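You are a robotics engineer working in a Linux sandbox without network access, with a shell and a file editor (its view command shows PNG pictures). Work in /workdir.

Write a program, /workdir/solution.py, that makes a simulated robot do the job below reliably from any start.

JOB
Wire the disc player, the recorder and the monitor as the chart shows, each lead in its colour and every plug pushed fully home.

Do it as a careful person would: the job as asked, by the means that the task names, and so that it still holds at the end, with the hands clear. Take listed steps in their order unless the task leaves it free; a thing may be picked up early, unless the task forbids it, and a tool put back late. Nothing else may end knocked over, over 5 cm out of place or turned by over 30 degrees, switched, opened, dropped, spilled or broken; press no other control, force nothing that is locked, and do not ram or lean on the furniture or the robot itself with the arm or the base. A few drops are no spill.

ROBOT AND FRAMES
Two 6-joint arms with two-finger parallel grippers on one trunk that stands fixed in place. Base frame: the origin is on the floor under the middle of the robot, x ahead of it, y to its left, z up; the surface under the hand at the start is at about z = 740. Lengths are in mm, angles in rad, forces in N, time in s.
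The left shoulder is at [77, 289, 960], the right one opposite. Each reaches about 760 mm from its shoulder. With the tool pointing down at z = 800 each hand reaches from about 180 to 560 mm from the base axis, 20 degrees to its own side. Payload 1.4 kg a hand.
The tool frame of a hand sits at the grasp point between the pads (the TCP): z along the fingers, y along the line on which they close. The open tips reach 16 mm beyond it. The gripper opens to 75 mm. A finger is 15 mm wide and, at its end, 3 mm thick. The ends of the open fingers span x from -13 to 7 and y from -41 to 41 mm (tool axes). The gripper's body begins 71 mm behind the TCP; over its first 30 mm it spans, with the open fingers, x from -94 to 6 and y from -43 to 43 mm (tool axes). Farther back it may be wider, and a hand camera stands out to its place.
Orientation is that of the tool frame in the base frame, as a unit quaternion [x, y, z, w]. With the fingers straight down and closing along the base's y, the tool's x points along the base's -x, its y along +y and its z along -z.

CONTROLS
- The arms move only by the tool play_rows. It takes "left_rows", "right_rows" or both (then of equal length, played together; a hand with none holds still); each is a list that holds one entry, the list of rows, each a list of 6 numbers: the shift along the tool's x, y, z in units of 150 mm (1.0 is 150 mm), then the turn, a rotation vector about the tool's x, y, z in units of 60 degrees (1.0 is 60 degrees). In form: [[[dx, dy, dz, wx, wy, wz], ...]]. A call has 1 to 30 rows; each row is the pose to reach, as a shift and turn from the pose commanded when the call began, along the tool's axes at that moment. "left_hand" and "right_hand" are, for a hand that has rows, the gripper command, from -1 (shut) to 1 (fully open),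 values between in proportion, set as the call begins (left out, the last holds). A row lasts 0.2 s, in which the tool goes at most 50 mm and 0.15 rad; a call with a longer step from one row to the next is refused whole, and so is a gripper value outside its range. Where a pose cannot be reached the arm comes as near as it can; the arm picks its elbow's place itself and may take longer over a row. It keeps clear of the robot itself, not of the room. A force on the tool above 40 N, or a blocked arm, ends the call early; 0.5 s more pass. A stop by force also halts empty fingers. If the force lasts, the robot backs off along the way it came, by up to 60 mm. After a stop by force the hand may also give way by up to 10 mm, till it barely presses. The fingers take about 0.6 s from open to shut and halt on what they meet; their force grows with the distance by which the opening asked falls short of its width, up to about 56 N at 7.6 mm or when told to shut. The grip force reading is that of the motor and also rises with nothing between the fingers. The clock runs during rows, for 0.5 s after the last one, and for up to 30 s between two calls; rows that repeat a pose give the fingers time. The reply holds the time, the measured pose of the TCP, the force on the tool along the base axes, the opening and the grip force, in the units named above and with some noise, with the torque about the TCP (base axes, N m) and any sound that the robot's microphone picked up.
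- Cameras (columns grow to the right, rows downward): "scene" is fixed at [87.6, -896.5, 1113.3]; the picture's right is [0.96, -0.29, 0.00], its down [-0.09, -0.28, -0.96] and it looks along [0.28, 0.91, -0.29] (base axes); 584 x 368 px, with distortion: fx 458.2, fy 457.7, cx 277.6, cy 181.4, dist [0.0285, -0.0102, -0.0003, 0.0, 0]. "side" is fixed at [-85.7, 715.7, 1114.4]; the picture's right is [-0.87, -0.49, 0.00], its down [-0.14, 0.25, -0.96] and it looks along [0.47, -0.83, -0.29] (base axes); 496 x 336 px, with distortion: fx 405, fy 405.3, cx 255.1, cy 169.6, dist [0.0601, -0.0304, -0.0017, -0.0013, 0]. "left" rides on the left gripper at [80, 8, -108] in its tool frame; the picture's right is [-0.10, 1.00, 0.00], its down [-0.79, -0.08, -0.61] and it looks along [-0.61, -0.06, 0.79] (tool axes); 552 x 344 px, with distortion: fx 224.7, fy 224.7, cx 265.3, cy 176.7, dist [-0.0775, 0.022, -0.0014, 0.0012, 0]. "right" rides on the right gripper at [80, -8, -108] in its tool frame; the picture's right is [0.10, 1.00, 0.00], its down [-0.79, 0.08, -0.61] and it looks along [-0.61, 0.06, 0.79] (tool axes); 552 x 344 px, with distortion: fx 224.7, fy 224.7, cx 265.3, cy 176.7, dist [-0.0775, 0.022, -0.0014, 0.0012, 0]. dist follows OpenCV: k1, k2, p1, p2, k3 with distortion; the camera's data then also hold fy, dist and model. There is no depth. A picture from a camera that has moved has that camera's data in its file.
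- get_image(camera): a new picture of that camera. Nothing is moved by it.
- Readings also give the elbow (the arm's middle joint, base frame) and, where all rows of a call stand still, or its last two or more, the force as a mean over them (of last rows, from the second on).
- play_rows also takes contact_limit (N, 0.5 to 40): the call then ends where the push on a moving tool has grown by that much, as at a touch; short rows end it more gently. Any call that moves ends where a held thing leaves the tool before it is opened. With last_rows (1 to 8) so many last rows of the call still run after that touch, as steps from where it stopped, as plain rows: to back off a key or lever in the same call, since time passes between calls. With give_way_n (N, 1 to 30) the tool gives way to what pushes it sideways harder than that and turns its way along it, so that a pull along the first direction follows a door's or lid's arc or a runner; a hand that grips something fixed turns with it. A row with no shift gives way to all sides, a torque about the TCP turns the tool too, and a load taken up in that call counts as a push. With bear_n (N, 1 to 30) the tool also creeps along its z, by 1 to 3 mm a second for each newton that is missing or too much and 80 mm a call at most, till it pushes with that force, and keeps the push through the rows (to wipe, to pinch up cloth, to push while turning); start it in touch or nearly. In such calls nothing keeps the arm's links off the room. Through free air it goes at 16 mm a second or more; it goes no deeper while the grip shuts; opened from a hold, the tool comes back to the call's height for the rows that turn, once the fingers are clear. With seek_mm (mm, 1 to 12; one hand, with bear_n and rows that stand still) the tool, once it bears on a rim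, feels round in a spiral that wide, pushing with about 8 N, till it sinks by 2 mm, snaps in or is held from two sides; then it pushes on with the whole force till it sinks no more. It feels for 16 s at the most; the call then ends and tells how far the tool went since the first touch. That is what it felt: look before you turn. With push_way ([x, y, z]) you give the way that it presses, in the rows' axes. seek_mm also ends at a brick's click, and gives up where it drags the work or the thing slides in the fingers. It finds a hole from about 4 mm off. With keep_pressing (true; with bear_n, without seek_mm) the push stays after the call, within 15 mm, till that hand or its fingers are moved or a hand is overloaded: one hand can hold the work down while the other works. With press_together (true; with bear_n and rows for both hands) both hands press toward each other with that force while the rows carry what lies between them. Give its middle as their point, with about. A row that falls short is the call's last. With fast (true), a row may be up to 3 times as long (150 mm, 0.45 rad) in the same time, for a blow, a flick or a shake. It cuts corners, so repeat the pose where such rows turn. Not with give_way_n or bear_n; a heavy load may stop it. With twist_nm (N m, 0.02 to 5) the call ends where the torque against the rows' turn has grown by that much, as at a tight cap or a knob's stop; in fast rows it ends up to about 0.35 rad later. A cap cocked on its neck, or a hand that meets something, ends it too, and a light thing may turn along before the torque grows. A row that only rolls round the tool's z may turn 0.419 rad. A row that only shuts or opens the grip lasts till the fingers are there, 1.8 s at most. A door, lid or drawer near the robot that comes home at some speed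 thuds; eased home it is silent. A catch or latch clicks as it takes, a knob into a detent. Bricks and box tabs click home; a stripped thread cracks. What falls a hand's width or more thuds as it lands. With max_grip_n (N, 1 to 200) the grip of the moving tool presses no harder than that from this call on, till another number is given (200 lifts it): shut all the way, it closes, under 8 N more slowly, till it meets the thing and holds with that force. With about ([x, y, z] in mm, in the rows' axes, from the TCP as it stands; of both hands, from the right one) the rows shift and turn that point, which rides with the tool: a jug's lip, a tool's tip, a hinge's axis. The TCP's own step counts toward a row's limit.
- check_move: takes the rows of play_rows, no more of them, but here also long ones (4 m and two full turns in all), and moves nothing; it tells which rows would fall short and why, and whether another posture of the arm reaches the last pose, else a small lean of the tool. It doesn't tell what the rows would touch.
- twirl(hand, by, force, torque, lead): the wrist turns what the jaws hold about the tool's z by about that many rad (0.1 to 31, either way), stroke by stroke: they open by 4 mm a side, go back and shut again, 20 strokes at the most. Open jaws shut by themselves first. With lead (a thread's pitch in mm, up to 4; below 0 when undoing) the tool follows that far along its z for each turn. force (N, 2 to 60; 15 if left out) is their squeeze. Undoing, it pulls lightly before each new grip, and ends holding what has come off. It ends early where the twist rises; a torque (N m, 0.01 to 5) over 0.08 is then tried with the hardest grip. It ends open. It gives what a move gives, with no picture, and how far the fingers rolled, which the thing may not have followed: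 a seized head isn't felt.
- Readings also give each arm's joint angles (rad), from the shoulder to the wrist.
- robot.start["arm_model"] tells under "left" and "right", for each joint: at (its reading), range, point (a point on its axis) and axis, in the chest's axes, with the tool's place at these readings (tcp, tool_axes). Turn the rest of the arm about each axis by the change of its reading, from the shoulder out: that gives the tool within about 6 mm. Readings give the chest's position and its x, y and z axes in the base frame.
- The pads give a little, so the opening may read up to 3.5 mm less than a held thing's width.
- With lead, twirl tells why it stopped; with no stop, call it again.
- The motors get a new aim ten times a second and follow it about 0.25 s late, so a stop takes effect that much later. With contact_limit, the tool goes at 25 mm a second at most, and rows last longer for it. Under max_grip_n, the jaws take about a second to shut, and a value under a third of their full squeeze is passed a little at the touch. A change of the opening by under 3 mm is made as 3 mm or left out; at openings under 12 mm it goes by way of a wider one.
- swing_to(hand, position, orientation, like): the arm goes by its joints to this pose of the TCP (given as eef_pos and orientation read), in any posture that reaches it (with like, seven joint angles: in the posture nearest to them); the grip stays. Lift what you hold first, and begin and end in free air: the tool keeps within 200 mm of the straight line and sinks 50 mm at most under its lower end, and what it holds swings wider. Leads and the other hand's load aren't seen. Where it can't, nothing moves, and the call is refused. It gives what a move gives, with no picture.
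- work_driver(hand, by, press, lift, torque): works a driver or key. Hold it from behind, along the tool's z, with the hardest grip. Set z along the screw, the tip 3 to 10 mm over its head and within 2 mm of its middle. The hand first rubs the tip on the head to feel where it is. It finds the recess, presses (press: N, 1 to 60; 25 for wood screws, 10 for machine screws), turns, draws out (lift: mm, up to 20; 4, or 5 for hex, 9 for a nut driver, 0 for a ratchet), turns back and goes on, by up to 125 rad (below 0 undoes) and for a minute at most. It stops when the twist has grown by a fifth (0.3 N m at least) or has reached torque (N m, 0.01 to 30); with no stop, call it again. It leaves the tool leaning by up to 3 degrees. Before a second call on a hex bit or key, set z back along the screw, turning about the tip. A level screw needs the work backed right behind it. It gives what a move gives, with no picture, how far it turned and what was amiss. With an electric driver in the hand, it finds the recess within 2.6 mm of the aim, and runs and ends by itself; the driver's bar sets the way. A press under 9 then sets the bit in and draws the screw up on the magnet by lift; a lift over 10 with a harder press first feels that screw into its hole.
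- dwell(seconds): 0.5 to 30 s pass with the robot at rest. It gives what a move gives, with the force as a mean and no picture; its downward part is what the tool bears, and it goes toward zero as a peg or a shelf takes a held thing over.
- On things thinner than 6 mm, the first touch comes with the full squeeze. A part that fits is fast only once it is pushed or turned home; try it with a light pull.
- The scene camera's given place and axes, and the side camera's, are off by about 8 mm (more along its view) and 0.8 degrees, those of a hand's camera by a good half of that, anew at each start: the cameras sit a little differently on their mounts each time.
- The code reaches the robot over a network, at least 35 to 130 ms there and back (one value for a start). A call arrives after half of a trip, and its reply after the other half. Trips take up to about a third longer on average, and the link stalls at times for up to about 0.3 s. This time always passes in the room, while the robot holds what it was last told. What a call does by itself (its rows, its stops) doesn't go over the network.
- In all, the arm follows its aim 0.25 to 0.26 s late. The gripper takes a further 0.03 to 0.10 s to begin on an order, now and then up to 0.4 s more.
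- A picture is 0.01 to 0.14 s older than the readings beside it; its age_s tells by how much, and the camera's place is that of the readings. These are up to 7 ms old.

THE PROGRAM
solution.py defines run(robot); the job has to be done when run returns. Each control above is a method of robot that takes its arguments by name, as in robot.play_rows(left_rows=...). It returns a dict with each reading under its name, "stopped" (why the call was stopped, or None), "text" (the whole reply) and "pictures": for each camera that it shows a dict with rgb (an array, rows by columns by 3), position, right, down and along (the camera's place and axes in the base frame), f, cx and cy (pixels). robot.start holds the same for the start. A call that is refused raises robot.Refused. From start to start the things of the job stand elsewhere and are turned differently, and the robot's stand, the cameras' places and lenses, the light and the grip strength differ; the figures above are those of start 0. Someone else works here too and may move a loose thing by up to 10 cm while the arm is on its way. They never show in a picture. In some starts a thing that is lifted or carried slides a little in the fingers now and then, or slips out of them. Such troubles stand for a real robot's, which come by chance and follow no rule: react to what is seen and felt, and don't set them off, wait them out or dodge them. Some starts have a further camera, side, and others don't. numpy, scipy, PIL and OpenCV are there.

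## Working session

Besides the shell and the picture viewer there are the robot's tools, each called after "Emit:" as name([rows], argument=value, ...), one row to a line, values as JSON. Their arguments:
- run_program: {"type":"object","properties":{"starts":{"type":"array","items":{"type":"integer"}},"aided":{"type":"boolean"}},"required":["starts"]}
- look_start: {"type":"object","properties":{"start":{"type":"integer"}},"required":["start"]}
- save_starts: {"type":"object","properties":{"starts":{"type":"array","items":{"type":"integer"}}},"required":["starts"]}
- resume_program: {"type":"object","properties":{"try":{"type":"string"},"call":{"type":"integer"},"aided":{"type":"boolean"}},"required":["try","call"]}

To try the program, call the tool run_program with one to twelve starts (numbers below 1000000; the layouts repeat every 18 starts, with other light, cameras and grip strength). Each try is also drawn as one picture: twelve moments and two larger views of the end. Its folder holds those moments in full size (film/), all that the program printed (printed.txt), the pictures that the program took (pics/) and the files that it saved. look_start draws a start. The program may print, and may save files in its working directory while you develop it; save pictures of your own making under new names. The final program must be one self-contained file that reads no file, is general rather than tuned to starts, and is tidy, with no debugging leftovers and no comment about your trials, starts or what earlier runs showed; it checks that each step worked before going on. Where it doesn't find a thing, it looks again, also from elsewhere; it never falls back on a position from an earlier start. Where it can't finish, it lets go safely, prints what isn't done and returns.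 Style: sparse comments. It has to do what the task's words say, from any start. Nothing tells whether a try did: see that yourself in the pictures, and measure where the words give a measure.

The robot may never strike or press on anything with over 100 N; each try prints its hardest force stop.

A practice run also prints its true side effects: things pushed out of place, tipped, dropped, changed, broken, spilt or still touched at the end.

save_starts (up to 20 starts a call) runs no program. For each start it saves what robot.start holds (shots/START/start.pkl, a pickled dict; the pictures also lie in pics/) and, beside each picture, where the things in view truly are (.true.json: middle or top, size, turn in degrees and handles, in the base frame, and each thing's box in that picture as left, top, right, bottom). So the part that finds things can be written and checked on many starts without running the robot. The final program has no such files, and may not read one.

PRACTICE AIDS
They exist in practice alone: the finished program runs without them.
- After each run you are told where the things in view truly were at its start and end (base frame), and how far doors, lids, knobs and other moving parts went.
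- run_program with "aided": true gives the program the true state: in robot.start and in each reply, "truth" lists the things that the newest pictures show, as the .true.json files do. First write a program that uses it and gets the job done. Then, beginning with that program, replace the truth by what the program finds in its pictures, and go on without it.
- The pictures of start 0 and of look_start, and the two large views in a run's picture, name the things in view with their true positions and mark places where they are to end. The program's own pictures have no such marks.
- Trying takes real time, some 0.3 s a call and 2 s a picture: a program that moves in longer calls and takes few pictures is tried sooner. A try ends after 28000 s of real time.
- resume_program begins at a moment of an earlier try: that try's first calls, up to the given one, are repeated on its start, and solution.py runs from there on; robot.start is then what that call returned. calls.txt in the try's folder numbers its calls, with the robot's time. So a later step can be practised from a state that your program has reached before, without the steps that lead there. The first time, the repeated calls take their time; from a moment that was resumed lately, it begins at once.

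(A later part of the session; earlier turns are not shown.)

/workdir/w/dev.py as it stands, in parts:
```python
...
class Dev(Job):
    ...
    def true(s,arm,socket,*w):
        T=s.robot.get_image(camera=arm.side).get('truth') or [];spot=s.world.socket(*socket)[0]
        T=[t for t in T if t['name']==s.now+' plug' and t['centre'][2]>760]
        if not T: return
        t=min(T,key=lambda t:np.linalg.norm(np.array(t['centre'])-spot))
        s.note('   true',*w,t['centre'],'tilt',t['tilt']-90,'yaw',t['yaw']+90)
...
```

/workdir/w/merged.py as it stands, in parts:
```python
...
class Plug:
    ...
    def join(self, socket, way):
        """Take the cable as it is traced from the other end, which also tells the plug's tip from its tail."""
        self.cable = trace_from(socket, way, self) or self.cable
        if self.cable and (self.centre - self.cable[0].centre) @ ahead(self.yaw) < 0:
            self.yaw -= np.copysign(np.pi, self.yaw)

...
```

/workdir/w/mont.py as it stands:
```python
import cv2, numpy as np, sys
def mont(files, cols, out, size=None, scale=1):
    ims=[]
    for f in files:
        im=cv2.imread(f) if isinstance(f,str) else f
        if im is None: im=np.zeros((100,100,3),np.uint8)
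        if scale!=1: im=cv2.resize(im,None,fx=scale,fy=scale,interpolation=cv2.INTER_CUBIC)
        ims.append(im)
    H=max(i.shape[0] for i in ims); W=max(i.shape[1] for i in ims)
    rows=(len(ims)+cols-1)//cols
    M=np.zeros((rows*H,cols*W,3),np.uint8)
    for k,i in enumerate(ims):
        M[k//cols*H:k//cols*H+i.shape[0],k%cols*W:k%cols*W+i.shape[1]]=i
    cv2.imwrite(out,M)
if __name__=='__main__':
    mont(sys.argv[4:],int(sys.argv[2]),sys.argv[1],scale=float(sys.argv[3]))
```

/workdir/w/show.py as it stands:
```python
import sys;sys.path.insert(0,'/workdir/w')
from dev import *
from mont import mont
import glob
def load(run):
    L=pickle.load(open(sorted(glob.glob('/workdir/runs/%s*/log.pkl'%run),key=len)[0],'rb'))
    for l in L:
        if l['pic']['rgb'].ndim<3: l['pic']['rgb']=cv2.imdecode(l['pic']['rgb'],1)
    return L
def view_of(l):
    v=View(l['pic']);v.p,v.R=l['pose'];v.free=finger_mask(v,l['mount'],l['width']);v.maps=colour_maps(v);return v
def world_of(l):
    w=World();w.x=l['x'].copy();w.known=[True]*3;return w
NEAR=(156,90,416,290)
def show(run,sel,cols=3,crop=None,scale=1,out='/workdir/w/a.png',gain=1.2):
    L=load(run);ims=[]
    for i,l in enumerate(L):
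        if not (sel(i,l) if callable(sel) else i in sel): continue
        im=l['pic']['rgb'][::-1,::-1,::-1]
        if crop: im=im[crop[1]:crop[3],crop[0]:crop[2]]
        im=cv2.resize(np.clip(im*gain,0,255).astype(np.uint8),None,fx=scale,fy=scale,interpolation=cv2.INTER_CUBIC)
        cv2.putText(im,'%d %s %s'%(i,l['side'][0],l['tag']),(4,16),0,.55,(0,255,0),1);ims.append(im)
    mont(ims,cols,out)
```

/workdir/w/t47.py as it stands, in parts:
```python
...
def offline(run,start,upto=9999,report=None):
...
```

Emit:
run_program(starts=[324,325,326,327,328,330,331,332])

```text
start 324: the program ran to its end; ended at 895 s after 502 calls; force stops 0; side effects: none; picture: runs/072_start324/film.png
truly, at the start (base frame, mm): yellow lead middle [302.0, 311.0, 743.0]; yellow plug middle [411.0, 338.0, 746.0], turned -97.0 degrees; yellow plug middle [401.0, 259.0, 746.0], turned -97.0 degrees; white lead middle [298.0, -35.0, 744.0]; white plug middle [397.0, -16.0, 746.0], turned -108.0 degrees; white plug middle [394.0, -103.0, 746.0], turned -107.0 degrees; red lead middle [313.0, 193.0, 743.0]; red plug middle [421.0, 224.0, 746.0], turned -95.0 degrees; red plug middle [414.0, 144.0, 746.0], turned -95.0 degrees; black lead middle [336.0, -97.0, 743.0]; black plug middle [440.0, -71.0, 746.0], turned -98.0 degrees; black plug middle [429.0, -151.0, 746.0], turned -98.0 degrees; yellow lead middle [332.0, -415.0, 743.0]; yellow plug middle [437.0, -374.0, 746.0], turned -90.0 degrees; yellow plug middle [437.0, -454.0, 746.0], turned -90.0 degrees; white lead middle [283.0, -183.0, 743.0]
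truly, at the end (base frame, mm): yellow lead middle [381.0, 193.0, 765.0]; yellow plug middle [463.0, 291.0, 785.0], turned -84.0 degrees; yellow plug middle [487.0, 114.0, 785.0], turned -89.0 degrees; white lead middle [386.0, 153.0, 768.0]; white plug middle [467.0, 251.0, 785.0], turned -84.0 degrees; white plug middle [488.0, 74.0, 785.0], turned -89.0 degrees; red lead middle [386.0, 116.0, 763.0]; red plug middle [470.0, 212.0, 785.0], turned -84.0 degrees; red plug middle [489.0, 34.0, 785.0], turned -89.0 degrees; black lead middle [399.0, -232.0, 762.0]; black plug middle [493.0, -182.0, 784.0], turned -89.0 degrees; black plug middle [496.0, -281.0, 784.0], turned -92.0 degrees; yellow lead middle [408.0, -208.0, 769.0]; yellow plug middle [493.0, -97.0, 785.0], turned -88.0 degrees; yellow plug middle [497.0, -323.0, 784.0], turned -92.0 degrees; white lead middle [418.0, -253.0, 761.0]
Trying again: a cable lay beside a white plug
Trying again: a cable lay beside a yellow plug

start 325: the program ran to its end; ended at 835 s after 466 calls; force stops 1, the hardest at 40 N; side effects: none; picture: runs/072_start325/film.png
truly, at the start (base frame, mm): yellow lead middle [235.0, 224.0, 743.0]; yellow plug middle [332.0, 280.0, 746.0], turned -81.0 degrees; yellow plug middle [345.0, 201.0, 746.0], turned -81.0 degrees; white lead middle [279.0, 24.0, 743.0]; white plug middle [388.0, 11.0, 746.0], turned -118.0 degrees; white plug middle [350.0, -59.0, 746.0], turned -118.0 degrees; red lead middle [319.0, 135.0, 743.0]; red plug middle [427.0, 165.0, 746.0], turned -95.0 degrees; red plug middle [420.0, 85.0, 746.0], turned -95.0 degrees; black lead middle [294.0, -96.0, 743.0]; black plug middle [399.0, -112.0, 746.0], turned -120.0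 degrees; black plug middle [359.0, -181.0, 746.0], turned -120.0 degrees; yellow lead middle [270.0, -461.0, 743.0]; yellow plug middle [360.0, -394.0, 746.0], turned -74.0 degrees; yellow plug middle [382.0, -471.0, 746.0], turned -74.0 degrees; white lead middle [289.0, -268.0, 743.0]
truly, at the end (base frame, mm): yellow lead middle [370.0, 166.0, 765.0]; yellow plug middle [477.0, 248.0, 784.0], turned -93.0 degrees; yellow plug middle [452.0, 72.0, 785.0], turned -91.0 degrees; white lead middle [373.0, 122.0, 766.0]; white plug middle [475.0, 207.0, 785.0], turned -91.0 degrees; white plug middle [452.0, 32.0, 785.0], turned -90.0 degrees; red lead middle [375.0, 98.0, 762.0]; red plug middle [474.0, 168.0, 785.0], turned -92.0 degrees; red plug middle [452.0, -8.0, 785.0], turned -90.0 degrees; black lead middle [373.0, -286.0, 761.0]; black plug middle [449.0, -223.0, 784.0], turned -91.0 degrees; black plug middle [484.0, -325.0, 784.0], turned -90.0 degrees; yellow lead middle [383.0, -256.0, 770.0]; yellow plug middle [452.0, -139.0, 785.0], turned -89.0 degrees; yellow plug middle [486.0, -367.0, 785.0], turned -90.0 degrees; white lead middle [391.0, -297.0, 764.0]
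Trying again: a white plug had moved

start 326: the program ran to its end; ended at 929 s after 520 calls; force stops 0; side effects: none; picture: runs/072_start326/film.png
truly, at the start (base frame, mm): yellow lead middle [369.0, 351.0, 743.0]; yellow plug middle [453.0, 426.0, 746.0], turned -69.0 degrees; yellow plug middle [482.0, 352.0, 746.0], turned -69.0 degrees; white lead middle [389.0, 83.0, 743.0]; white plug middle [495.0, 107.0, 746.0], turned -99.0 degrees; white plug middle [483.0, 28.0, 746.0], turned -99.0 degrees; red lead middle [365.0, 194.0, 743.0]; red plug middle [471.0, 228.0, 746.0], turned -93.0 degrees; red plug middle [467.0, 148.0, 746.0], turned -93.0 degrees; black lead middle [316.0, 94.0, 744.0]; black plug middle [423.0, 90.0, 747.0], turned -112.0 degrees; black plug middle [391.0, 17.0, 746.0], turned -114.0 degrees; yellow lead middle [379.0, -245.0, 743.0]; yellow plug middle [467.0, -175.0, 746.0], turned -73.0 degrees; yellow plug middle [491.0, -251.0, 746.0], turned -73.0 degrees; white lead middle [243.0, -94.0, 742.0]
truly, at the end (base frame, mm): yellow lead middle [438.0, 254.0, 771.0]; yellow plug middle [536.0, 340.0, 785.0], turned -90.0 degrees; yellow plug middle [536.0, 170.0, 785.0], turned -90.0 degrees; white lead middle [445.0, 201.0, 774.0]; white plug middle [536.0, 300.0, 785.0], turned -90.0 degrees; white plug middle [536.0, 130.0, 785.0], turned -90.0 degrees; red lead middle [443.0, 173.0, 760.0]; red plug middle [536.0, 260.0, 785.0], turned -90.0 degrees; red plug middle [536.0, 90.0, 785.0], turned -90.0 degrees; black lead middle [438.0, -173.0, 762.0]; black plug middle [534.0, -125.0, 785.0], turned -90.0 degrees; black plug middle [534.0, -225.0, 784.0], turned -90.0 degrees; yellow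 lead middle [452.0, -154.0, 762.0]; yellow plug middle [536.0, -40.0, 785.0], turned -89.0 degrees; yellow plug middle [536.0, -267.0, 785.0], turned -91.0 degrees; white lead middle [456.0, -192.0, 767.0]
Trying again: a red plug had moved
Trying again: a red plug had moved
Trying again: a cable caught

start 327: the program ran to its end; ended at 811 s after 462 calls; force stops 0; side effects: none; picture: runs/072_start327/film.png
truly, at the start (base frame, mm): yellow lead middle [323.0, 314.0, 743.0]; yellow plug middle [433.0, 338.0, 746.0], turned -99.0 degrees; yellow plug middle [421.0, 259.0, 746.0], turned -99.0 degrees; white lead middle [309.0, 34.0, 743.0]; white plug middle [414.0, 64.0, 746.0], turned -96.0 degrees; white plug middle [407.0, -15.0, 746.0], turned -95.0 degrees; red lead middle [265.0, 132.0, 744.0]; red plug middle [376.0, 112.0, 746.0], turned -121.0 degrees; red plug middle [333.0, 45.0, 747.0], turned -121.0 degrees; black lead middle [281.0, -59.0, 743.0]; black plug middle [388.0, -65.0, 746.0], turned -115.0 degrees; black plug middle [354.0, -137.0, 746.0], turned -115.0 degrees; yellow lead middle [267.0, -389.0, 743.0]; yellow plug middle [369.0, -340.0, 746.0], turned -85.0 degrees; yellow plug middle [375.0, -420.0, 746.0], turned -85.0 degrees; white lead middle [343.0, -197.0, 743.0]
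truly, at the end (base frame, mm): yellow lead middle [395.0, 207.0, 763.0]; yellow plug middle [494.0, 290.0, 785.0], turned -91.0 degrees; yellow plug middle [486.0, 120.0, 785.0], turned -90.0 degrees; white lead middle [398.0, 164.0, 766.0]; white plug middle [493.0, 250.0, 785.0], turned -91.0 degrees; white plug middle [486.0, 80.0, 785.0], turned -90.0 degrees; red lead middle [395.0, 124.0, 762.0]; red plug middle [492.0, 210.0, 785.0], turned -91.0 degrees; red plug middle [486.0, 40.0, 785.0], turned -90.0 degrees; black lead middle [388.0, -225.0, 762.0]; black plug middle [484.0, -175.0, 784.0], turned -90.0 degrees; black plug middle [483.0, -275.0, 784.0], turned -90.0 degrees; yellow lead middle [399.0, -202.0, 769.0]; yellow plug middle [486.0, -90.0, 785.0], turned -89.0 degrees; yellow plug middle [486.0, -317.0, 784.0], turned -90.0 degrees; white lead middle [406.0, -242.0, 765.0]
Trying again: the fingers did not get down beside a white lead

start 328: the program ran to its end; ended at 836 s after 472 calls; force stops 0; side effects: none; picture: runs/072_start328/film.png
truly, at the start (base frame, mm): yellow lead middle [244.0, 364.0, 743.0]; yellow plug middle [337.0, 427.0, 746.0], turned -77.0 degrees; yellow plug middle [355.0, 349.0, 746.0], turned -77.0 degrees; white lead middle [241.0, 61.0, 743.0]; white plug middle [347.0, 88.0, 747.0], turned -97.0 degrees; white plug middle [337.0, 8.0, 746.0], turned -97.0 degrees; red lead middle [285.0, 204.0, 743.0]; red plug middle [361.0, 287.0, 746.0], turned -63.0 degrees; red plug middle [397.0, 216.0, 746.0], turned -63.0 degrees; black lead middle [349.0, 118.0, 743.0]; black plug middle [456.0, 123.0, 746.0], turned -109.0 degrees; black plug middle [430.0, 47.0, 746.0], turned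 -109.0 degrees; yellow lead middle [266.0, -244.0, 743.0]; yellow plug middle [377.0, -226.0, 746.0], turned -102.0 degrees; yellow plug middle [361.0, -304.0, 746.0], turned -102.0 degrees; white lead middle [234.0, -81.0, 743.0]
truly, at the end (base frame, mm): yellow lead middle [379.0, 295.0, 765.0]; yellow plug middle [462.0, 386.0, 785.0], turned -82.0 degrees; yellow plug middle [489.0, 226.0, 785.0], turned -91.0 degrees; white lead middle [435.0, 290.0, 821.0]; white plug middle [467.0, 346.0, 785.0], turned 100.0 degrees; white plug middle [489.0, 187.0, 785.0], turned -91.0 degrees; red lead middle [384.0, 220.0, 763.0]; red plug middle [473.0, 307.0, 785.0], turned -82.0 degrees; red plug middle [488.0, 146.0, 785.0], turned -91.0 degrees; black lead middle [392.0, -123.0, 764.0]; black plug middle [482.0, -69.0, 784.0], turned -92.0 degrees; black plug middle [493.0, -173.0, 785.0], turned -93.0 degrees; yellow lead middle [406.0, -97.0, 763.0]; yellow plug middle [486.0, 16.0, 785.0], turned -90.0 degrees; yellow plug middle [492.0, -215.0, 785.0], turned -94.0 degrees; white lead middle [409.0, -137.0, 766.0]

start 330: the program ran to its end; ended at 886 s after 503 calls; force stops 0; side effects: none; picture: runs/072_start330/film.png
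truly, at the start (base frame, mm): yellow lead middle [303.0, 244.0, 744.0]; yellow plug middle [401.0, 298.0, 746.0], turned -81.0 degrees; yellow plug middle [413.0, 219.0, 746.0], turned -82.0 degrees; white lead middle [412.0, 114.0, 743.0]; white plug middle [520.0, 121.0, 746.0], turned -108.0 degrees; white plug middle [496.0, 45.0, 746.0], turned -109.0 degrees; red lead middle [298.0, 208.0, 743.0]; red plug middle [403.0, 255.0, 746.0], turned -82.0 degrees; red plug middle [402.0, 178.0, 746.0], turned -87.0 degrees; black lead middle [292.0, 19.0, 744.0]; black plug middle [388.0, 47.0, 746.0], turned -98.0 degrees; black plug middle [394.0, -14.0, 747.0], turned -87.0 degrees; yellow lead middle [298.0, -246.0, 743.0]; yellow plug middle [409.0, -264.0, 746.0], turned -121.0 degrees; yellow plug middle [368.0, -333.0, 746.0], turned -121.0 degrees; white lead middle [351.0, -65.0, 743.0]
truly, at the end (base frame, mm): yellow lead middle [456.0, 252.0, 767.0]; yellow plug middle [536.0, 340.0, 785.0], turned -90.0 degrees; yellow plug middle [563.0, 177.0, 785.0], turned -91.0 degrees; white lead middle [458.0, 214.0, 764.0]; white plug middle [536.0, 300.0, 785.0], turned -89.0 degrees; white plug middle [563.0, 137.0, 785.0], turned -91.0 degrees; red lead middle [454.0, 169.0, 764.0]; red plug middle [536.0, 260.0, 784.0], turned -91.0 degrees; red plug middle [563.0, 97.0, 785.0], turned -91.0 degrees; black lead middle [477.0, -174.0, 772.0]; black plug middle [558.0, -118.0, 785.0], turned -91.0 degrees; black plug middle [533.0, -225.0, 784.0], turned -89.0 degrees; yellow lead middle [466.0, -144.0, 765.0]; yellow plug middle [561.0, -33.0, 785.0], turned -90.0 degrees; yellow plug middle [536.0, -267.0, 785.0], turned -91.0 degrees; white lead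 middle [475.0, -186.0, 762.0]
Trying again: a cable caught
Trying again: a black plug had moved

start 331: the program ran to its end; ended at 928 s after 520 calls; force stops 0; side effects: none; picture: runs/072_start331/film.png
truly, at the start (base frame, mm): yellow lead middle [327.0, 330.0, 744.0]; yellow plug middle [373.0, 422.0, 746.0], turned -52.0 degrees; yellow plug middle [444.0, 368.0, 746.0], turned -58.0 degrees; white lead middle [260.0, 124.0, 744.0]; white plug middle [371.0, 123.0, 746.0], turned -111.0 degrees; white plug middle [337.0, 49.0, 747.0], turned -111.0 degrees; red lead middle [326.0, 287.0, 744.0]; red plug middle [437.0, 274.0, 747.0], turned -118.0 degrees; red plug middle [401.0, 202.0, 746.0], turned -118.0 degrees; black lead middle [327.0, 77.0, 743.0]; black plug middle [432.0, 60.0, 746.0], turned -121.0 degrees; black plug middle [392.0, -8.0, 746.0], turned -121.0 degrees; yellow lead middle [265.0, -322.0, 743.0]; yellow plug middle [356.0, -255.0, 746.0], turned -74.0 degrees; yellow plug middle [377.0, -332.0, 746.0], turned -74.0 degrees; white lead middle [268.0, -198.0, 743.0]
truly, at the end (base frame, mm): yellow lead middle [398.0, 253.0, 767.0]; yellow plug middle [481.0, 342.0, 785.0], turned -86.0 degrees; yellow plug middle [488.0, 172.0, 785.0], turned -91.0 degrees; white lead middle [409.0, 198.0, 761.0]; white plug middle [484.0, 302.0, 785.0], turned -85.0 degrees; white plug middle [488.0, 131.0, 785.0], turned -90.0 degrees; red lead middle [401.0, 181.0, 763.0]; red plug middle [487.0, 262.0, 785.0], turned -85.0 degrees; red plug middle [487.0, 91.0, 785.0], turned -90.0 degrees; black lead middle [391.0, -167.0, 763.0]; black plug middle [484.0, -124.0, 784.0], turned -91.0 degrees; black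 plug middle [489.0, -224.0, 785.0], turned -105.0 degrees; yellow lead middle [395.0, -143.0, 768.0]; yellow plug middle [487.0, -39.0, 785.0], turned -90.0 degrees; yellow plug middle [480.0, -265.0, 785.0], turned -105.0 degrees; white lead middle [396.0, -181.0, 764.0]
Trying again: a cable lay beside a white plug
Trying again: a cable caught

start 332: the program ran to its end; ended at 843 s after 490 calls; force stops 0; side effects: none; picture: runs/072_start332/film.png
truly, at the start (base frame, mm): yellow lead middle [389.0, 353.0, 743.0]; yellow plug middle [495.0, 392.0, 746.0], turned -91.0 degrees; yellow plug middle [494.0, 312.0, 746.0], turned -91.0 degrees; white lead middle [354.0, 77.0, 743.0]; white plug middle [446.0, 136.0, 746.0], turned -78.0 degrees; white plug middle [462.0, 58.0, 746.0], turned -78.0 degrees; red lead middle [381.0, 219.0, 743.0]; red plug middle [486.0, 256.0, 746.0], turned -91.0 degrees; red plug middle [485.0, 176.0, 746.0], turned -91.0 degrees; black lead middle [317.0, -68.0, 743.0]; black plug middle [404.0, -6.0, 746.0], turned -76.0 degrees; black plug middle [423.0, -84.0, 746.0], turned -76.0 degrees; yellow lead middle [327.0, -214.0, 744.0]; yellow plug middle [446.0, -195.0, 746.0], turned -98.0 degrees; yellow plug middle [413.0, -265.0, 746.0], turned -92.0 degrees; white lead middle [348.0, -196.0, 743.0]
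truly, at the end (base frame, mm): yellow lead middle [445.0, 266.0, 776.0]; yellow plug middle [536.0, 170.0, 785.0], turned -91.0 degrees; yellow plug middle [538.0, 349.0, 785.0], turned 83.0 degrees; white lead middle [446.0, 216.0, 764.0]; white plug middle [537.0, 308.0, 785.0], turned -91.0 degrees; white plug middle [536.0, 130.0, 785.0], turned -90.0 degrees; red lead middle [449.0, 194.0, 760.0]; red plug middle [536.0, 269.0, 785.0], turned -92.0 degrees; red plug middle [536.0, 90.0, 785.0], turned -90.0 degrees; black lead middle [460.0, -177.0, 765.0]; black plug middle [534.0, -125.0, 784.0], turned -91.0 degrees; black plug middle [574.0, -220.0, 784.0], turned -109.0 degrees; yellow lead middle [462.0, -147.0, 764.0]; yellow plug middle [536.0, -40.0, 785.0], turned -90.0 degrees; yellow plug middle [562.0, -260.0, 785.0], turned -110.0 degrees; white lead middle [459.0, -184.0, 763.0]
Trying again: the fingers did not get down beside a yellow lead
Trying again: a cable lay beside a yellow plug
Trying again: a white plug had moved
```

View /workdir/runs/072_start328/film.png

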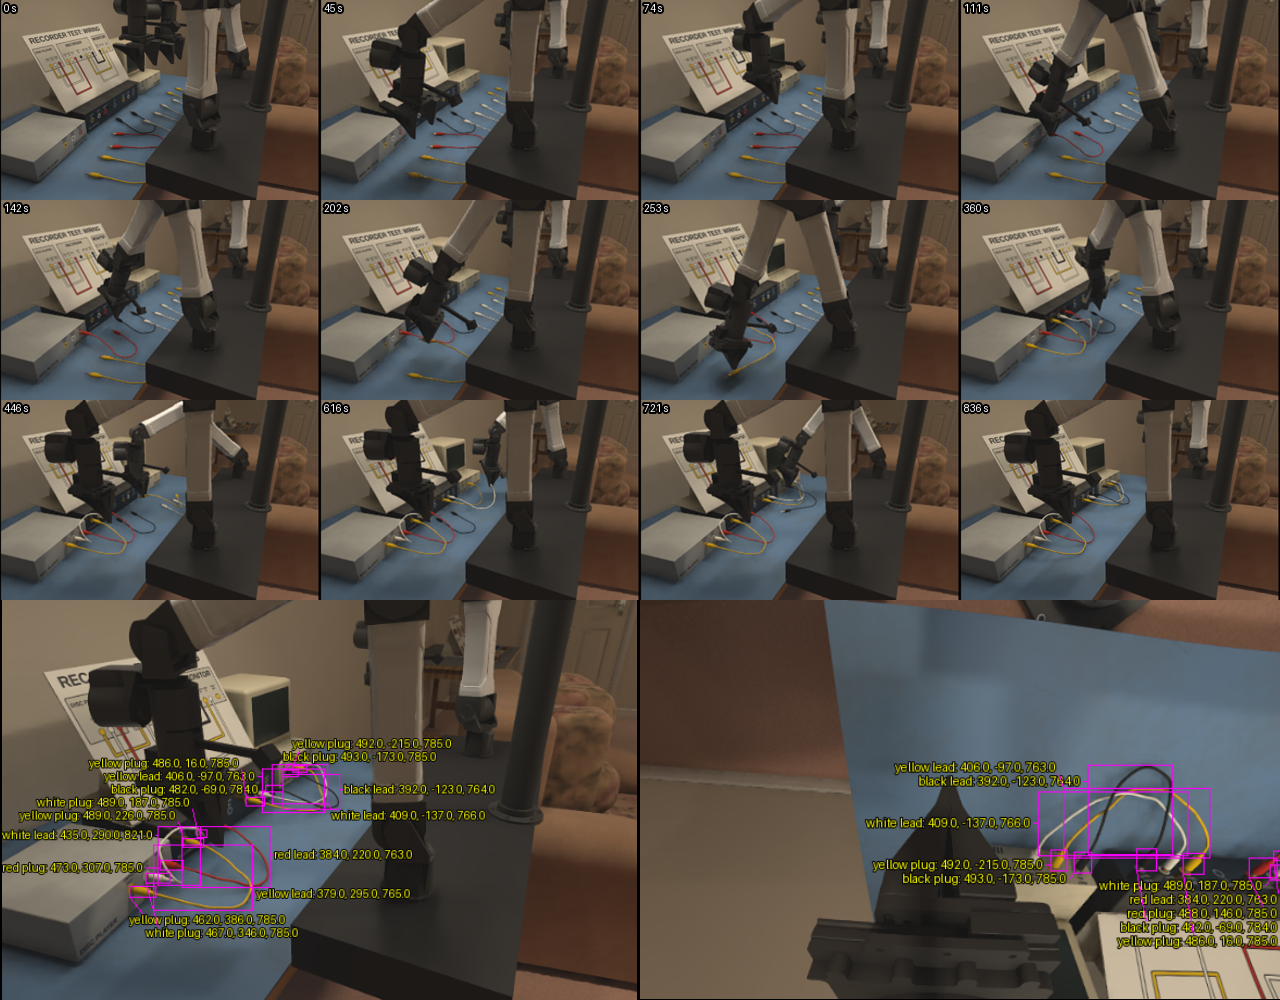

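View /workdir/runs/072_start332/film.png

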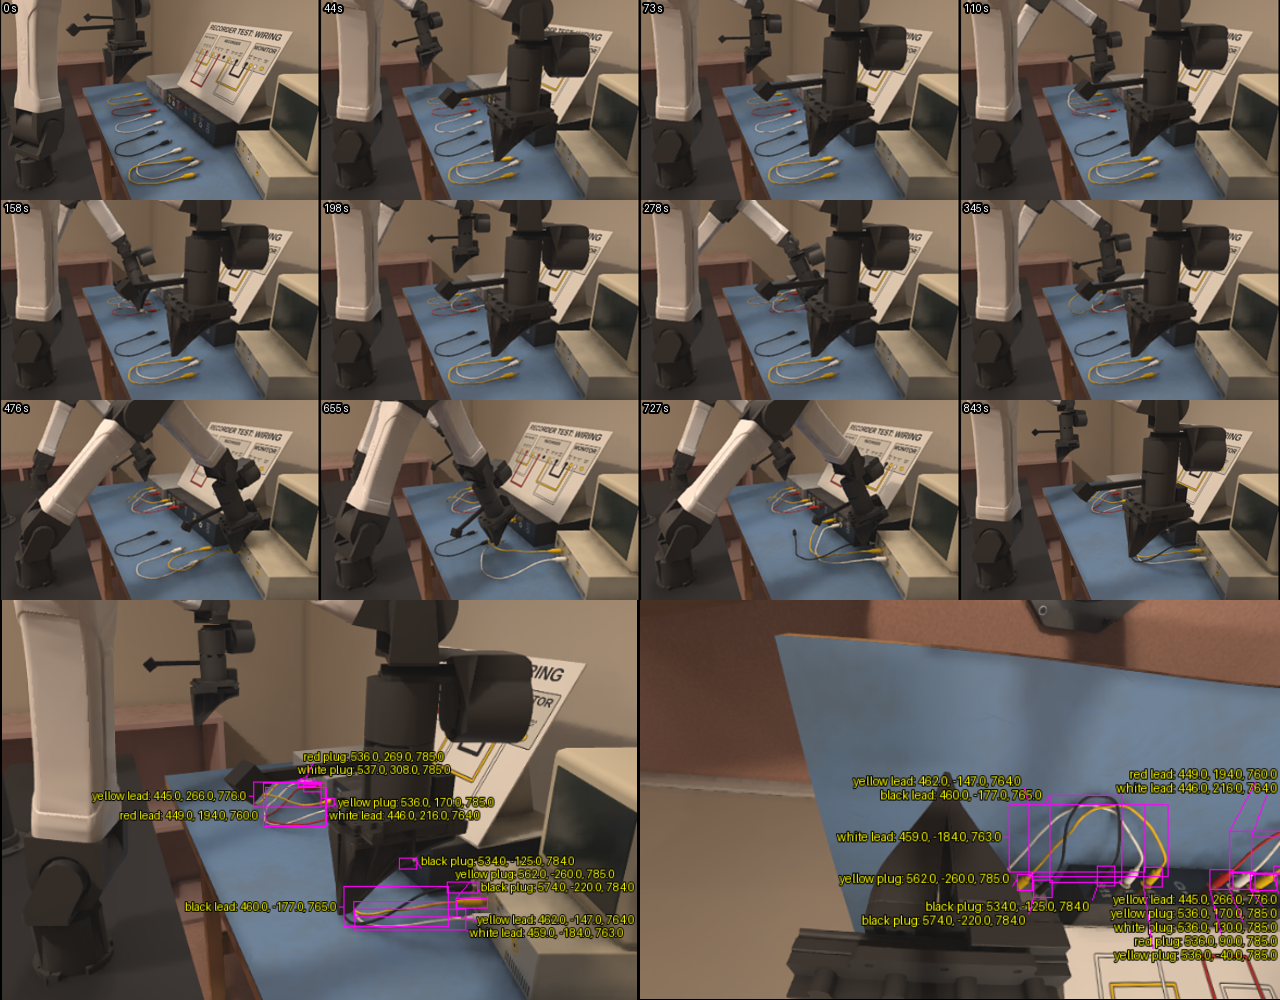

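```bash
cd /workdir && cat w/ends.py; echo ------; cat w/ends2.py; ls runs/072_start332 runs/072_start332/film; ls runs/072_start332/pics | tail -8
```

```text
import sys,glob,cv2,numpy as np
from mont import mont
runs=[r for a in sys.argv[1:] for r in sorted(glob.glob('/workdir/runs/%s*'%a))];ims=[]
for r in runs:
    f=sorted(glob.glob(r+'/pics/*_right.png'),key=lambda f:int(f.split('/')[-1].split('_')[0]))[-1]
    im=cv2.imread(f)[::-1,::-1][90:250,130:490]
    im=cv2.resize(np.clip(im*1.3,0,255).astype(np.uint8),None,fx=1.7,fy=1.7,interpolation=cv2.INTER_CUBIC)
    cv2.putText(im,r.split('start')[-1]+' '+f.split('/')[-1].split('_')[0],(4,16),0,.6,(0,255,0),2);ims.append(im)
mont(ims,3,'a.png')
------
import sys,glob,cv2,numpy as np
from mont import mont
runs=[r for a in sys.argv[1:] for r in sorted(glob.glob('/workdir/runs/%s*'%a))];ims=[]
for r in runs:
    f=sorted(glob.glob(r+'/pics/*_right.png'),key=lambda f:int(f.split('/')[-1].split('_')[0]))[-2]
    im=cv2.imread(f)[::-1,::-1][65:175,70:280]
    im=cv2.resize(np.clip(im*1.4,0,255).astype(np.uint8),None,fx=2.2,fy=2.2,interpolation=cv2.INTER_CUBIC)
    cv2.putText(im,r.split('start')[-1]+' '+f.split('/')[-1].split('_')[0],(4,16),0,.6,(0,255,0),2);ims.append(im)
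mont(ims,4,'a.png')
runs/072_start332:
calls.txt
film
film.png
pics
printed.txt
solution.py

runs/072_start332/film:
00_0s.png
01_44s.png
02_73s.png
03_110s.png
04_158s.png
05_198s.png
06_278s.png
07_345s.png
08_476s.png
09_655s.png
10_727s.png
11_843s.png
534_right.json
534_right.png
537_left.json
537_left.png
539_left.json
539_left.png
541_left.json
541_left.png
```

```bash
cd /workdir/w && python3 ends2.py 072 && cp a.png a1.png && cat > ends3.py <<'E'
import sys,glob,cv2,numpy as np
from mont import mont
ims=[]
for s in sys.argv[1:]:
    r='/workdir/runs/072_start'+s
    fs=sorted(glob.glob(r+'/pics/*_left.png'),key=lambda f:int(f.split('/')[-1].split('_')[0]))[-2:]
    for f in fs:
        im=cv2.imread(f)[::-1,::-1][50:230,120:450]
        im=cv2.resize(np.clip(im*1.4,0,255).astype(np.uint8),None,fx=2.4,fy=2.4,interpolation=cv2.INTER_CUBIC)
        cv2.putText(im,s+' '+f.split('/')[-1].split('_')[0],(4,16),0,.6,(0,255,0),2);ims.append(im)
mont(ims,2,'a2.png')
E
python3 ends3.py 328 332; for s in 324 325 326 327 328 330 331 332; do echo $s snaps: $(grep -ci snap ../runs/072_start$s/calls.txt) thuds: $(grep -ci thud ../runs/072_start$s/calls.txt); done; head -5 ../runs/072_start332/calls.txt
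```

```text
324 snaps: 0 thuds: 0
325 snaps: 0 thuds: 0
326 snaps: 0 thuds: 0
327 snaps: 0 thuds: 0
328 snaps: 0 thuds: 0
330 snaps: 0 thuds: 0
331 snaps: 0 thuds: 0
332 snaps: 0 thuds: 0
1 5.5 s play_rows
2 9.7 s play_rows
3 9.7 s get_image
4 16.9 s play_rows
5 17.0 s get_image
```

View /workdir/w/a1.png

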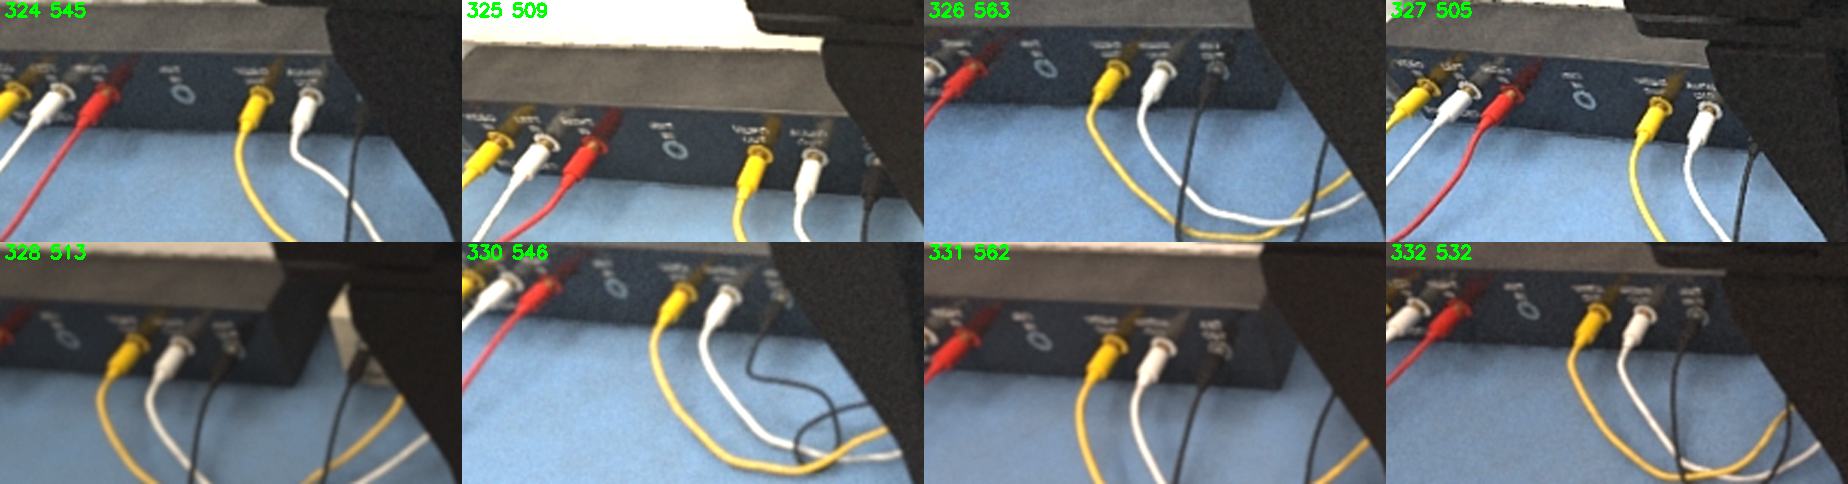

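View /workdir/w/a2.png

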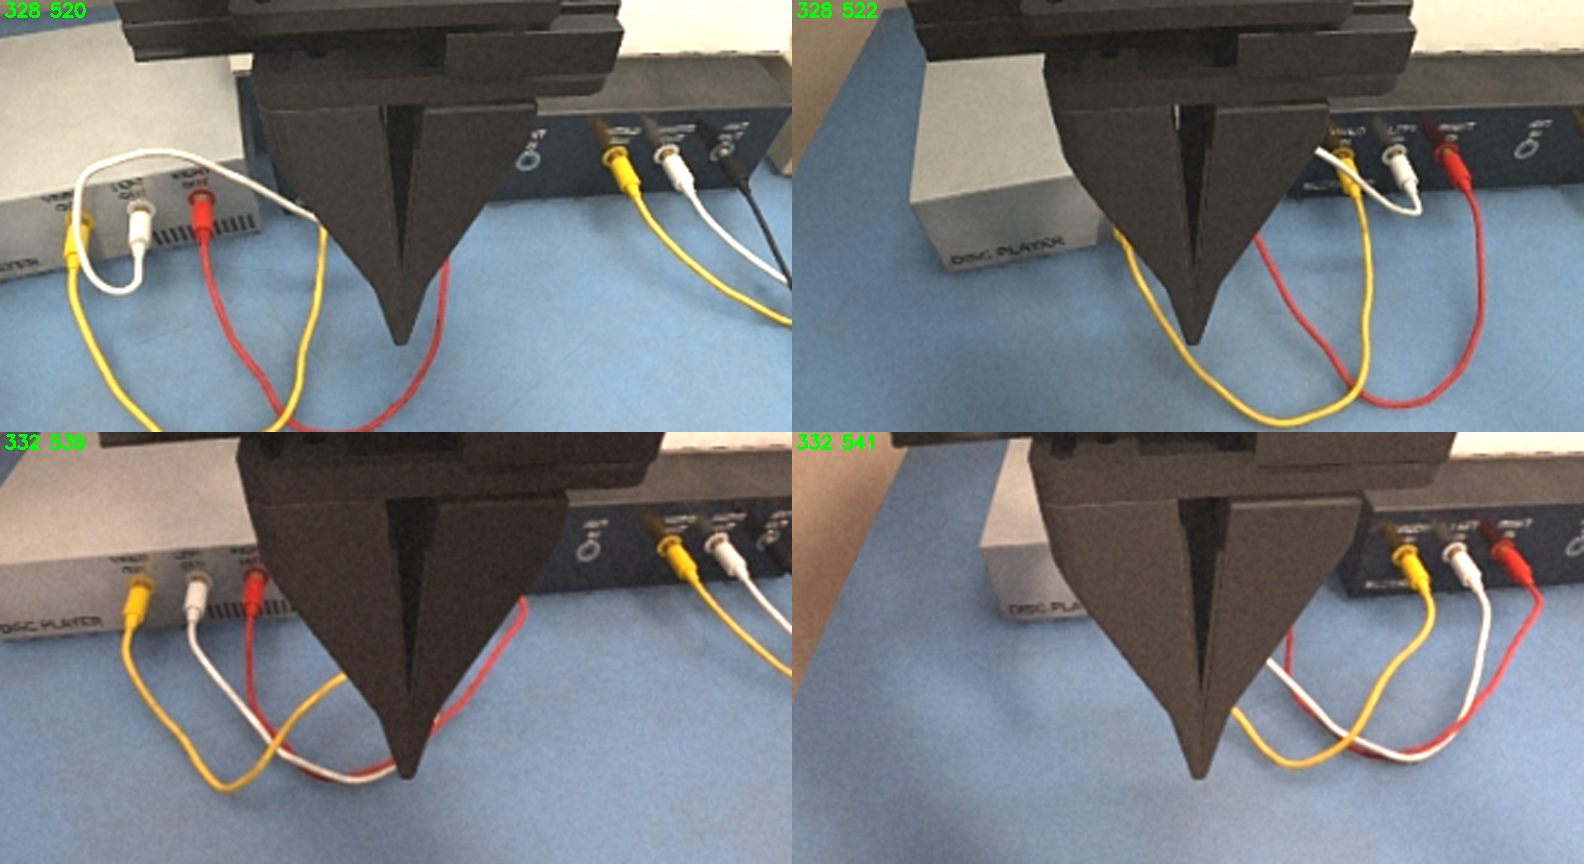

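```bash
cd /workdir/w && python3 ends.py 072 && cat t47.py && cat replay.py | head -60; cat ../runs/072_start332/printed.txt | head -30
```

```text
from replay import *
import os
def offline(run,start,upto=9999,report=None):
    r=Fake();r.start=pickle.load(open('/workdir/shots/%d/start.pkl'%start,'rb'))
    j=Job(r);j.note=lambda *a:None
    ns=sorted(int(os.path.basename(f).split('_')[0]) for f in glob.glob('/workdir/runs/%s/pics/*.png'%run));ns=[n for n in ns if 0<n<=upto]
    for k,n in enumerate(ns):
        if k<6: v=see(j,run,n,(75,0,75)[k%3],search=True)
        else:
            side,p=pic_of(run,n);a=j.arms[side=='right'];v=View(p)
            grey=v.rgb.max(2)
            w=max((0,11.5,24),key=lambda w:np.mean([float(v.sample(v.p+((finger_points(np.array([[9,-2.5,2.]]),s,w)-a.mount[0])@a.mount[1])[None]@v.R.T,grey)[0][0,0])*(w>0)-float(v.sample(v.p+((finger_points(np.array([[9,2,2.]]),s,w)-a.mount[0])@a.mount[1])[None]@v.R.T,grey)[0][0,0]) for s in (-1,1)]))
            for d in range(3): j.world.loosen(d,1.5)
            v=see(j,run,n,w,doubt=1.5)
        if report: report(n,j,v)
    return j
if __name__=='__main__':
    def rep(n,j,v):
        if v.marks and any(m[0]==0 for m in v.marks): print(n,j.world.x[0:2],'%.1f'%np.degrees(j.world.x[2]),j.world.x[3:5],'%.1f'%np.degrees(j.world.x[5]),'rel %.1f'%np.degrees(j.world.x[2]-j.world.x[5]),len(v.marks))
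    j=offline('066_start226',226,report=rep)
    j.robot=None
    for a in j.arms: a.robot=None
    os.makedirs('/workdir/runs/off_226',exist_ok=True)
    pickle.dump({**{k:v for k,v in j.__dict__.items() if k not in('robot','note')},'n':0},open('/workdir/runs/off_226/snap_end.pkl','wb'))
from show import *
import json
class Fake:
    class Refused(Exception): pass
    def get_image(s,camera): return s.reply
def pic_of(run,n):
    f=glob.glob('/workdir/runs/%s/pics/%03d_*.png'%(run,n))[0]
    p=json.load(open(f[:-4]+'.json'));p['rgb']=cv2.imread(f)[...,::-1].copy();return f[:-4].split('_')[-1],p
def job_of(run,name='found'):
    j=Job.__new__(Job);j.__dict__.update(pickle.load(open('/workdir/runs/%s/snap_%s.pkl'%(run,name),'rb')));j.robot=Fake();j.note=lambda *a:None
    return j
def see(j,run,n,width=0,**kw):
    side,p=pic_of(run,n);a=j.arms[side=='right'];a.width=width
    v=View(p);m=np.median(a.mounts,0);R=v.R@turn(m[3:]).T;P=v.p-R@m[:3]
    heading=np.arctan2(*(P-a.points[0])[1::-1])*a.axes[0,2]
    a.q=a.order=a.solve(P,R,a.solve(P,R,np.array([heading,.6,1.2,.4,1.57,0])))
    j.robot.reply={'text':'','pictures':{side:p}}
    v=Job.look(j,a,**kw)
    for d in range(3):
        if j.world.missing(v,d): j.world.recover(a,v,d)
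    return v
def draw(v,c,plugs=(),crop=(80,40,480,344),sc=1.6,label=''):
    im=cv2.resize(np.clip(v.rgb[...,::-1]*1.2,0,255).astype(np.uint8),None,fx=sc,fy=sc,interpolation=cv2.INTER_CUBIC)
    px=lambda X:tuple(np.round((v.pixels(X)+.5)*sc-.5).astype(int).tolist())
    for p in plugs:
        cv2.line(im,px(p.points(-13.)),px(p.points(13.)),(255,0,255),1)
        for s in p.cable: cv2.circle(im,px(s.centre-UP*4),1,(0,0,255),-1)
    if c and c[0].__name__=='lay_anew':
        col=(0,255,0);cv2.circle(im,px(c[2].centre),8,col,1);cv2.line(im,px(c[2].centre),px(c[5].centre),col,1);cv2.line(im,px(c[6].points(-20.)),px(c[6].points(20.)),col,2);cv2.circle(im,px(c[6].points(20.)),3,col,-1)
    elif c: cv2.circle(im,px(c[1].centre),14,(255,255,0),2)
    x0,y0,x1,y1=(int(k*sc) for k in crop)
    im=im[::-1,::-1][y0:y1,x0:x1].copy();cv2.putText(im,label,(4,16),0,.55,(0,255,0),1);return im
Trying again: the fingers did not get down beside a yellow lead
Trying again: a cable lay beside a yellow plug
Trying again: a white plug had moved
```

View /workdir/w/a.png

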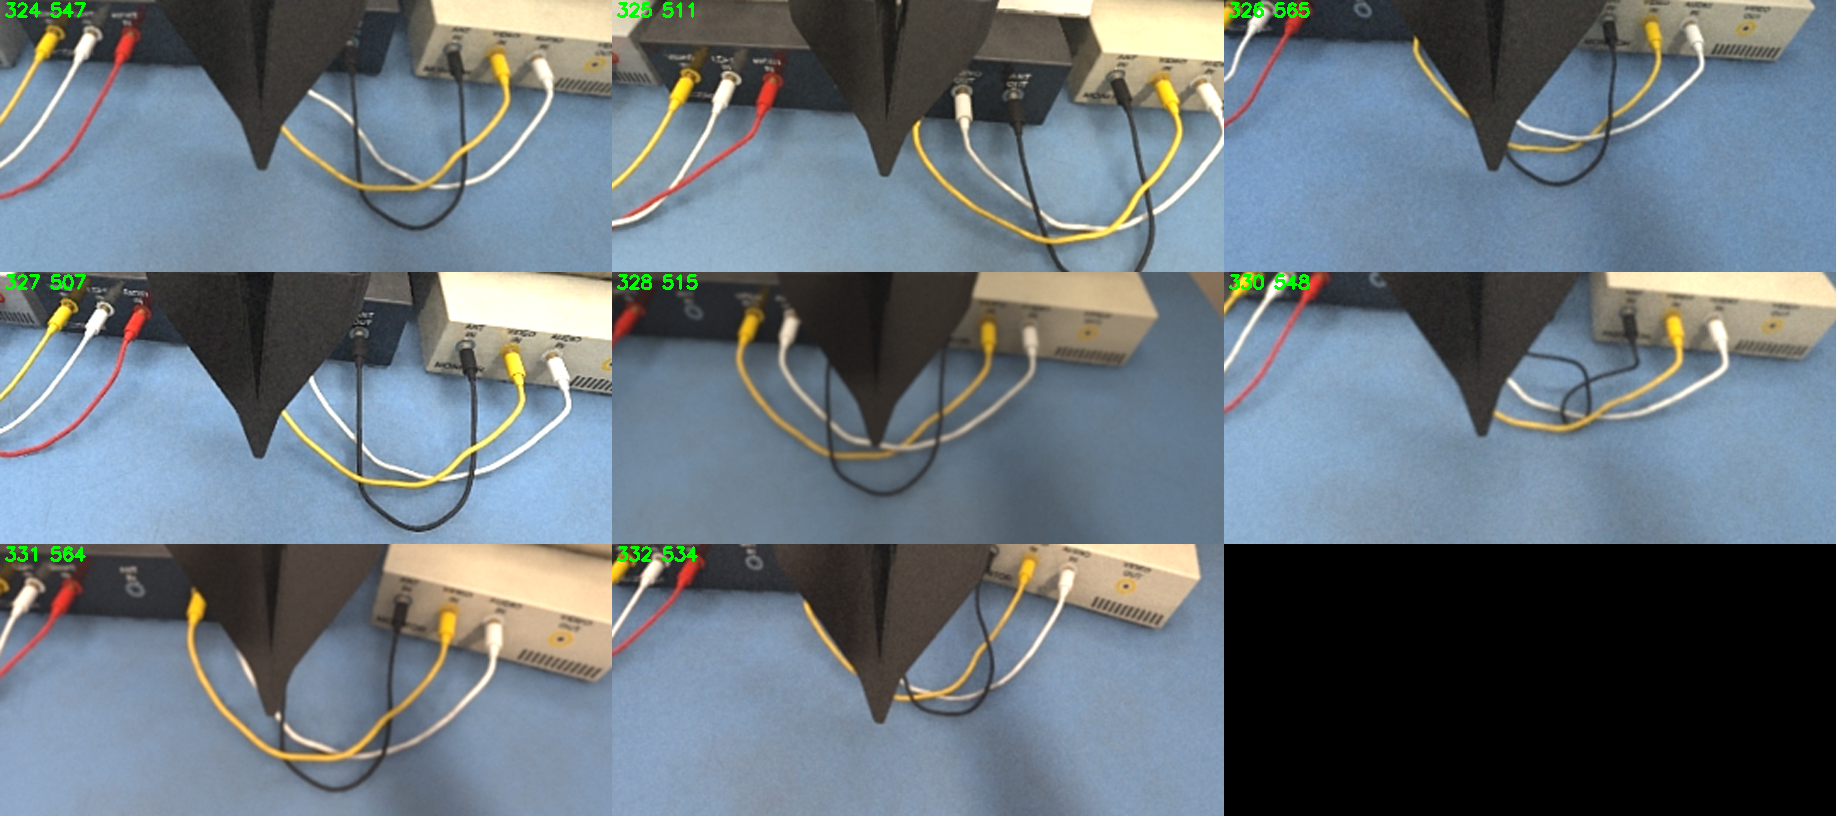

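Emit:
save_starts(starts=[330,331,332])

```text
shots/330: start.pkl, pics/000_scene.true.json, pics/000_right.true.json, pics/000_left.true.json, pics/000_side.true.json
shots/331: start.pkl, pics/000_scene.true.json, pics/000_right.true.json, pics/000_left.true.json, pics/000_side.true.json
shots/332: start.pkl, pics/000_scene.true.json, pics/000_right.true.json, pics/000_left.true.json, pics/000_side.true.json
```

```bash
cd /workdir/w && cat > t48.py <<'E'
from t47 import *
import sys
for s in map(int,sys.argv[1:]):
    last=[None]
    print('==',s)
    def rep(n,j,v):
        x=j.world.x[:9].copy()
        if all(j.world.known) and (last[0] is None or (abs(x-last[0])*np.tile([1,1,200],3)).max()>3):
            last[0]=x
            print(n,' | '.join('%.0f %.0f %.1f'%(x[3*d],x[3*d+1],np.degrees(x[3*d+2])) for d in range(3)),len(v.marks))
    offline('072_start%d'%s,s,report=rep)
E
timeout 550 python3 t48.py 332 331 330; python3 - <<'E'
import json
for t in json.load(open('/workdir/shots/332/pics/000_scene.true.json'))[:30] if isinstance(json.load(open('/workdir/shots/332/pics/000_scene.true.json')),list) else [json.load(open('/workdir/shots/332/pics/000_scene.true.json'))]:
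    print(str(t)[:200])
E
```

```text
== 332
4 534 346 -1.6 | 533 167 0.2 | 574 -228 -19.3 8
7 534 345 -2.3 | 530 167 -0.3 | 566 -229 -20.0 16
13 535 356 -0.9 | 536 177 0.9 | 581 -217 -18.5 11
510 536 355 -0.9 | 538 177 1.0 | 585 -218 -18.9 14
== 331
4 491 339 3.9 | 496 167 -0.1 | 500 -231 -14.9 8
7 488 341 3.9 | 493 168 -0.1 | 496 -230 -15.1 14
13 488 347 4.7 | 495 174 0.7 | 504 -224 -14.3 11
16 488 342 4.1 | 494 170 0.1 | 498 -229 -15.0 20
87 488 345 4.3 | 494 173 0.3 | 501 -226 -15.0 7
463 491 344 4.2 | 497 172 0.0 | 501 -228 -15.0 10
== 330
4 553 325 -2.5 | 568 159 -2.3 | 528 -239 -2.3 8
7 535 339 -0.1 | 557 173 -0.1 | 532 -227 -0.1 16
16 534 330 -1.3 | 553 164 -1.1 | 520 -235 -1.2 22
56 534 333 -1.3 | 555 168 -1.0 | 524 -231 -1.1 19
210 536 332 -1.2 | 560 169 -1.5 | 525 -233 -0.7 21
479 535 331 -1.2 | 559 168 -1.9 | 522 -233 -1.3 9
497 538 331 -1.1 | 564 170 -1.5 | 530 -230 -1.0 4
502 539 331 -1.1 | 563 168 -1.9 | 526 -233 -1.3 8
548 536 332 -1.5 | 560 169 -1.9 | 522 -232 -1.4 11
{'time_s': 0.0, 'things': [{'name': 'yellow lead', 'centre': [389.0, 353.0, 743.0], 'corners': [[469.0, 392.0, 746.0], [335.0, 378.0, 742.0], [335.0, 324.0, 742.0], [468.0, 312.0, 746.0]], 'top_z': 74
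```

Emit:
save_starts(starts=[324,325,326,327,328])

```text
shots/324: start.pkl, pics/000_scene.true.json, pics/000_right.true.json, pics/000_left.true.json, pics/000_side.true.json
shots/325: start.pkl, pics/000_scene.true.json, pics/000_right.true.json, pics/000_left.true.json, pics/000_side.true.json
shots/326: start.pkl, pics/000_scene.true.json, pics/000_right.true.json, pics/000_left.true.json, pics/000_side.true.json
shots/327: start.pkl, pics/000_scene.true.json, pics/000_right.true.json, pics/000_left.true.json, pics/000_side.true.json
shots/328: start.pkl, pics/000_scene.true.json, pics/000_right.true.json, pics/000_left.true.json, pics/000_side.true.json
```

```bash
cd /workdir/w && cat > t49.py <<'E'
from t47 import *
import sys
for s in map(int,sys.argv[1:]):
    rows=[]
    j=offline('072_start%d'%s,s,report=lambda n,j,v:rows.append(j.world.x[:9].copy()))
    a,b=rows[11],rows[-1]
    print(s,' | '.join('%+.0f %+.0f %+.1f deg'%(*(b-a)[3*d:3*d+2],np.degrees((b-a)[3*d+2])) for d in range(3)),flush=True)
E
timeout 560 python3 t49.py 324 325 326 327 328 330 331 332; cd /workdir && cmp solution.py w/solution_v9.py && cmp solution.py runs/072_start332/solution.py && cmp solution.py runs/066_start225/solution.py && echo same; grep -nE "open\(|pickle|truth|imwrite" solution.py
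```

```text
324 +0 +2 +0.2 deg | +2 -4 +1.8 deg | +3 +2 +0.1 deg
325 +1 +2 +0.3 deg | +1 +2 +0.3 deg | +3 +3 +0.3 deg
326 +3 +1 -0.1 deg | +3 +1 -0.1 deg | +3 +1 -0.1 deg
327 +3 -1 -0.2 deg | +2 +0 -0.1 deg | +3 +0 -0.2 deg
328 +3 -1 +0.7 deg | +2 +2 +0.1 deg | +4 +3 -0.6 deg
330 +2 +2 +0.2 deg | +8 +5 -0.6 deg | +4 +2 -0.0 deg
331 +3 -0 +0.0 deg | +4 +2 -0.3 deg | +3 -0 -0.2 deg
332 +2 +0 +0.1 deg | +2 +0 +0.0 deg | +3 +0 -0.3 deg
same
```

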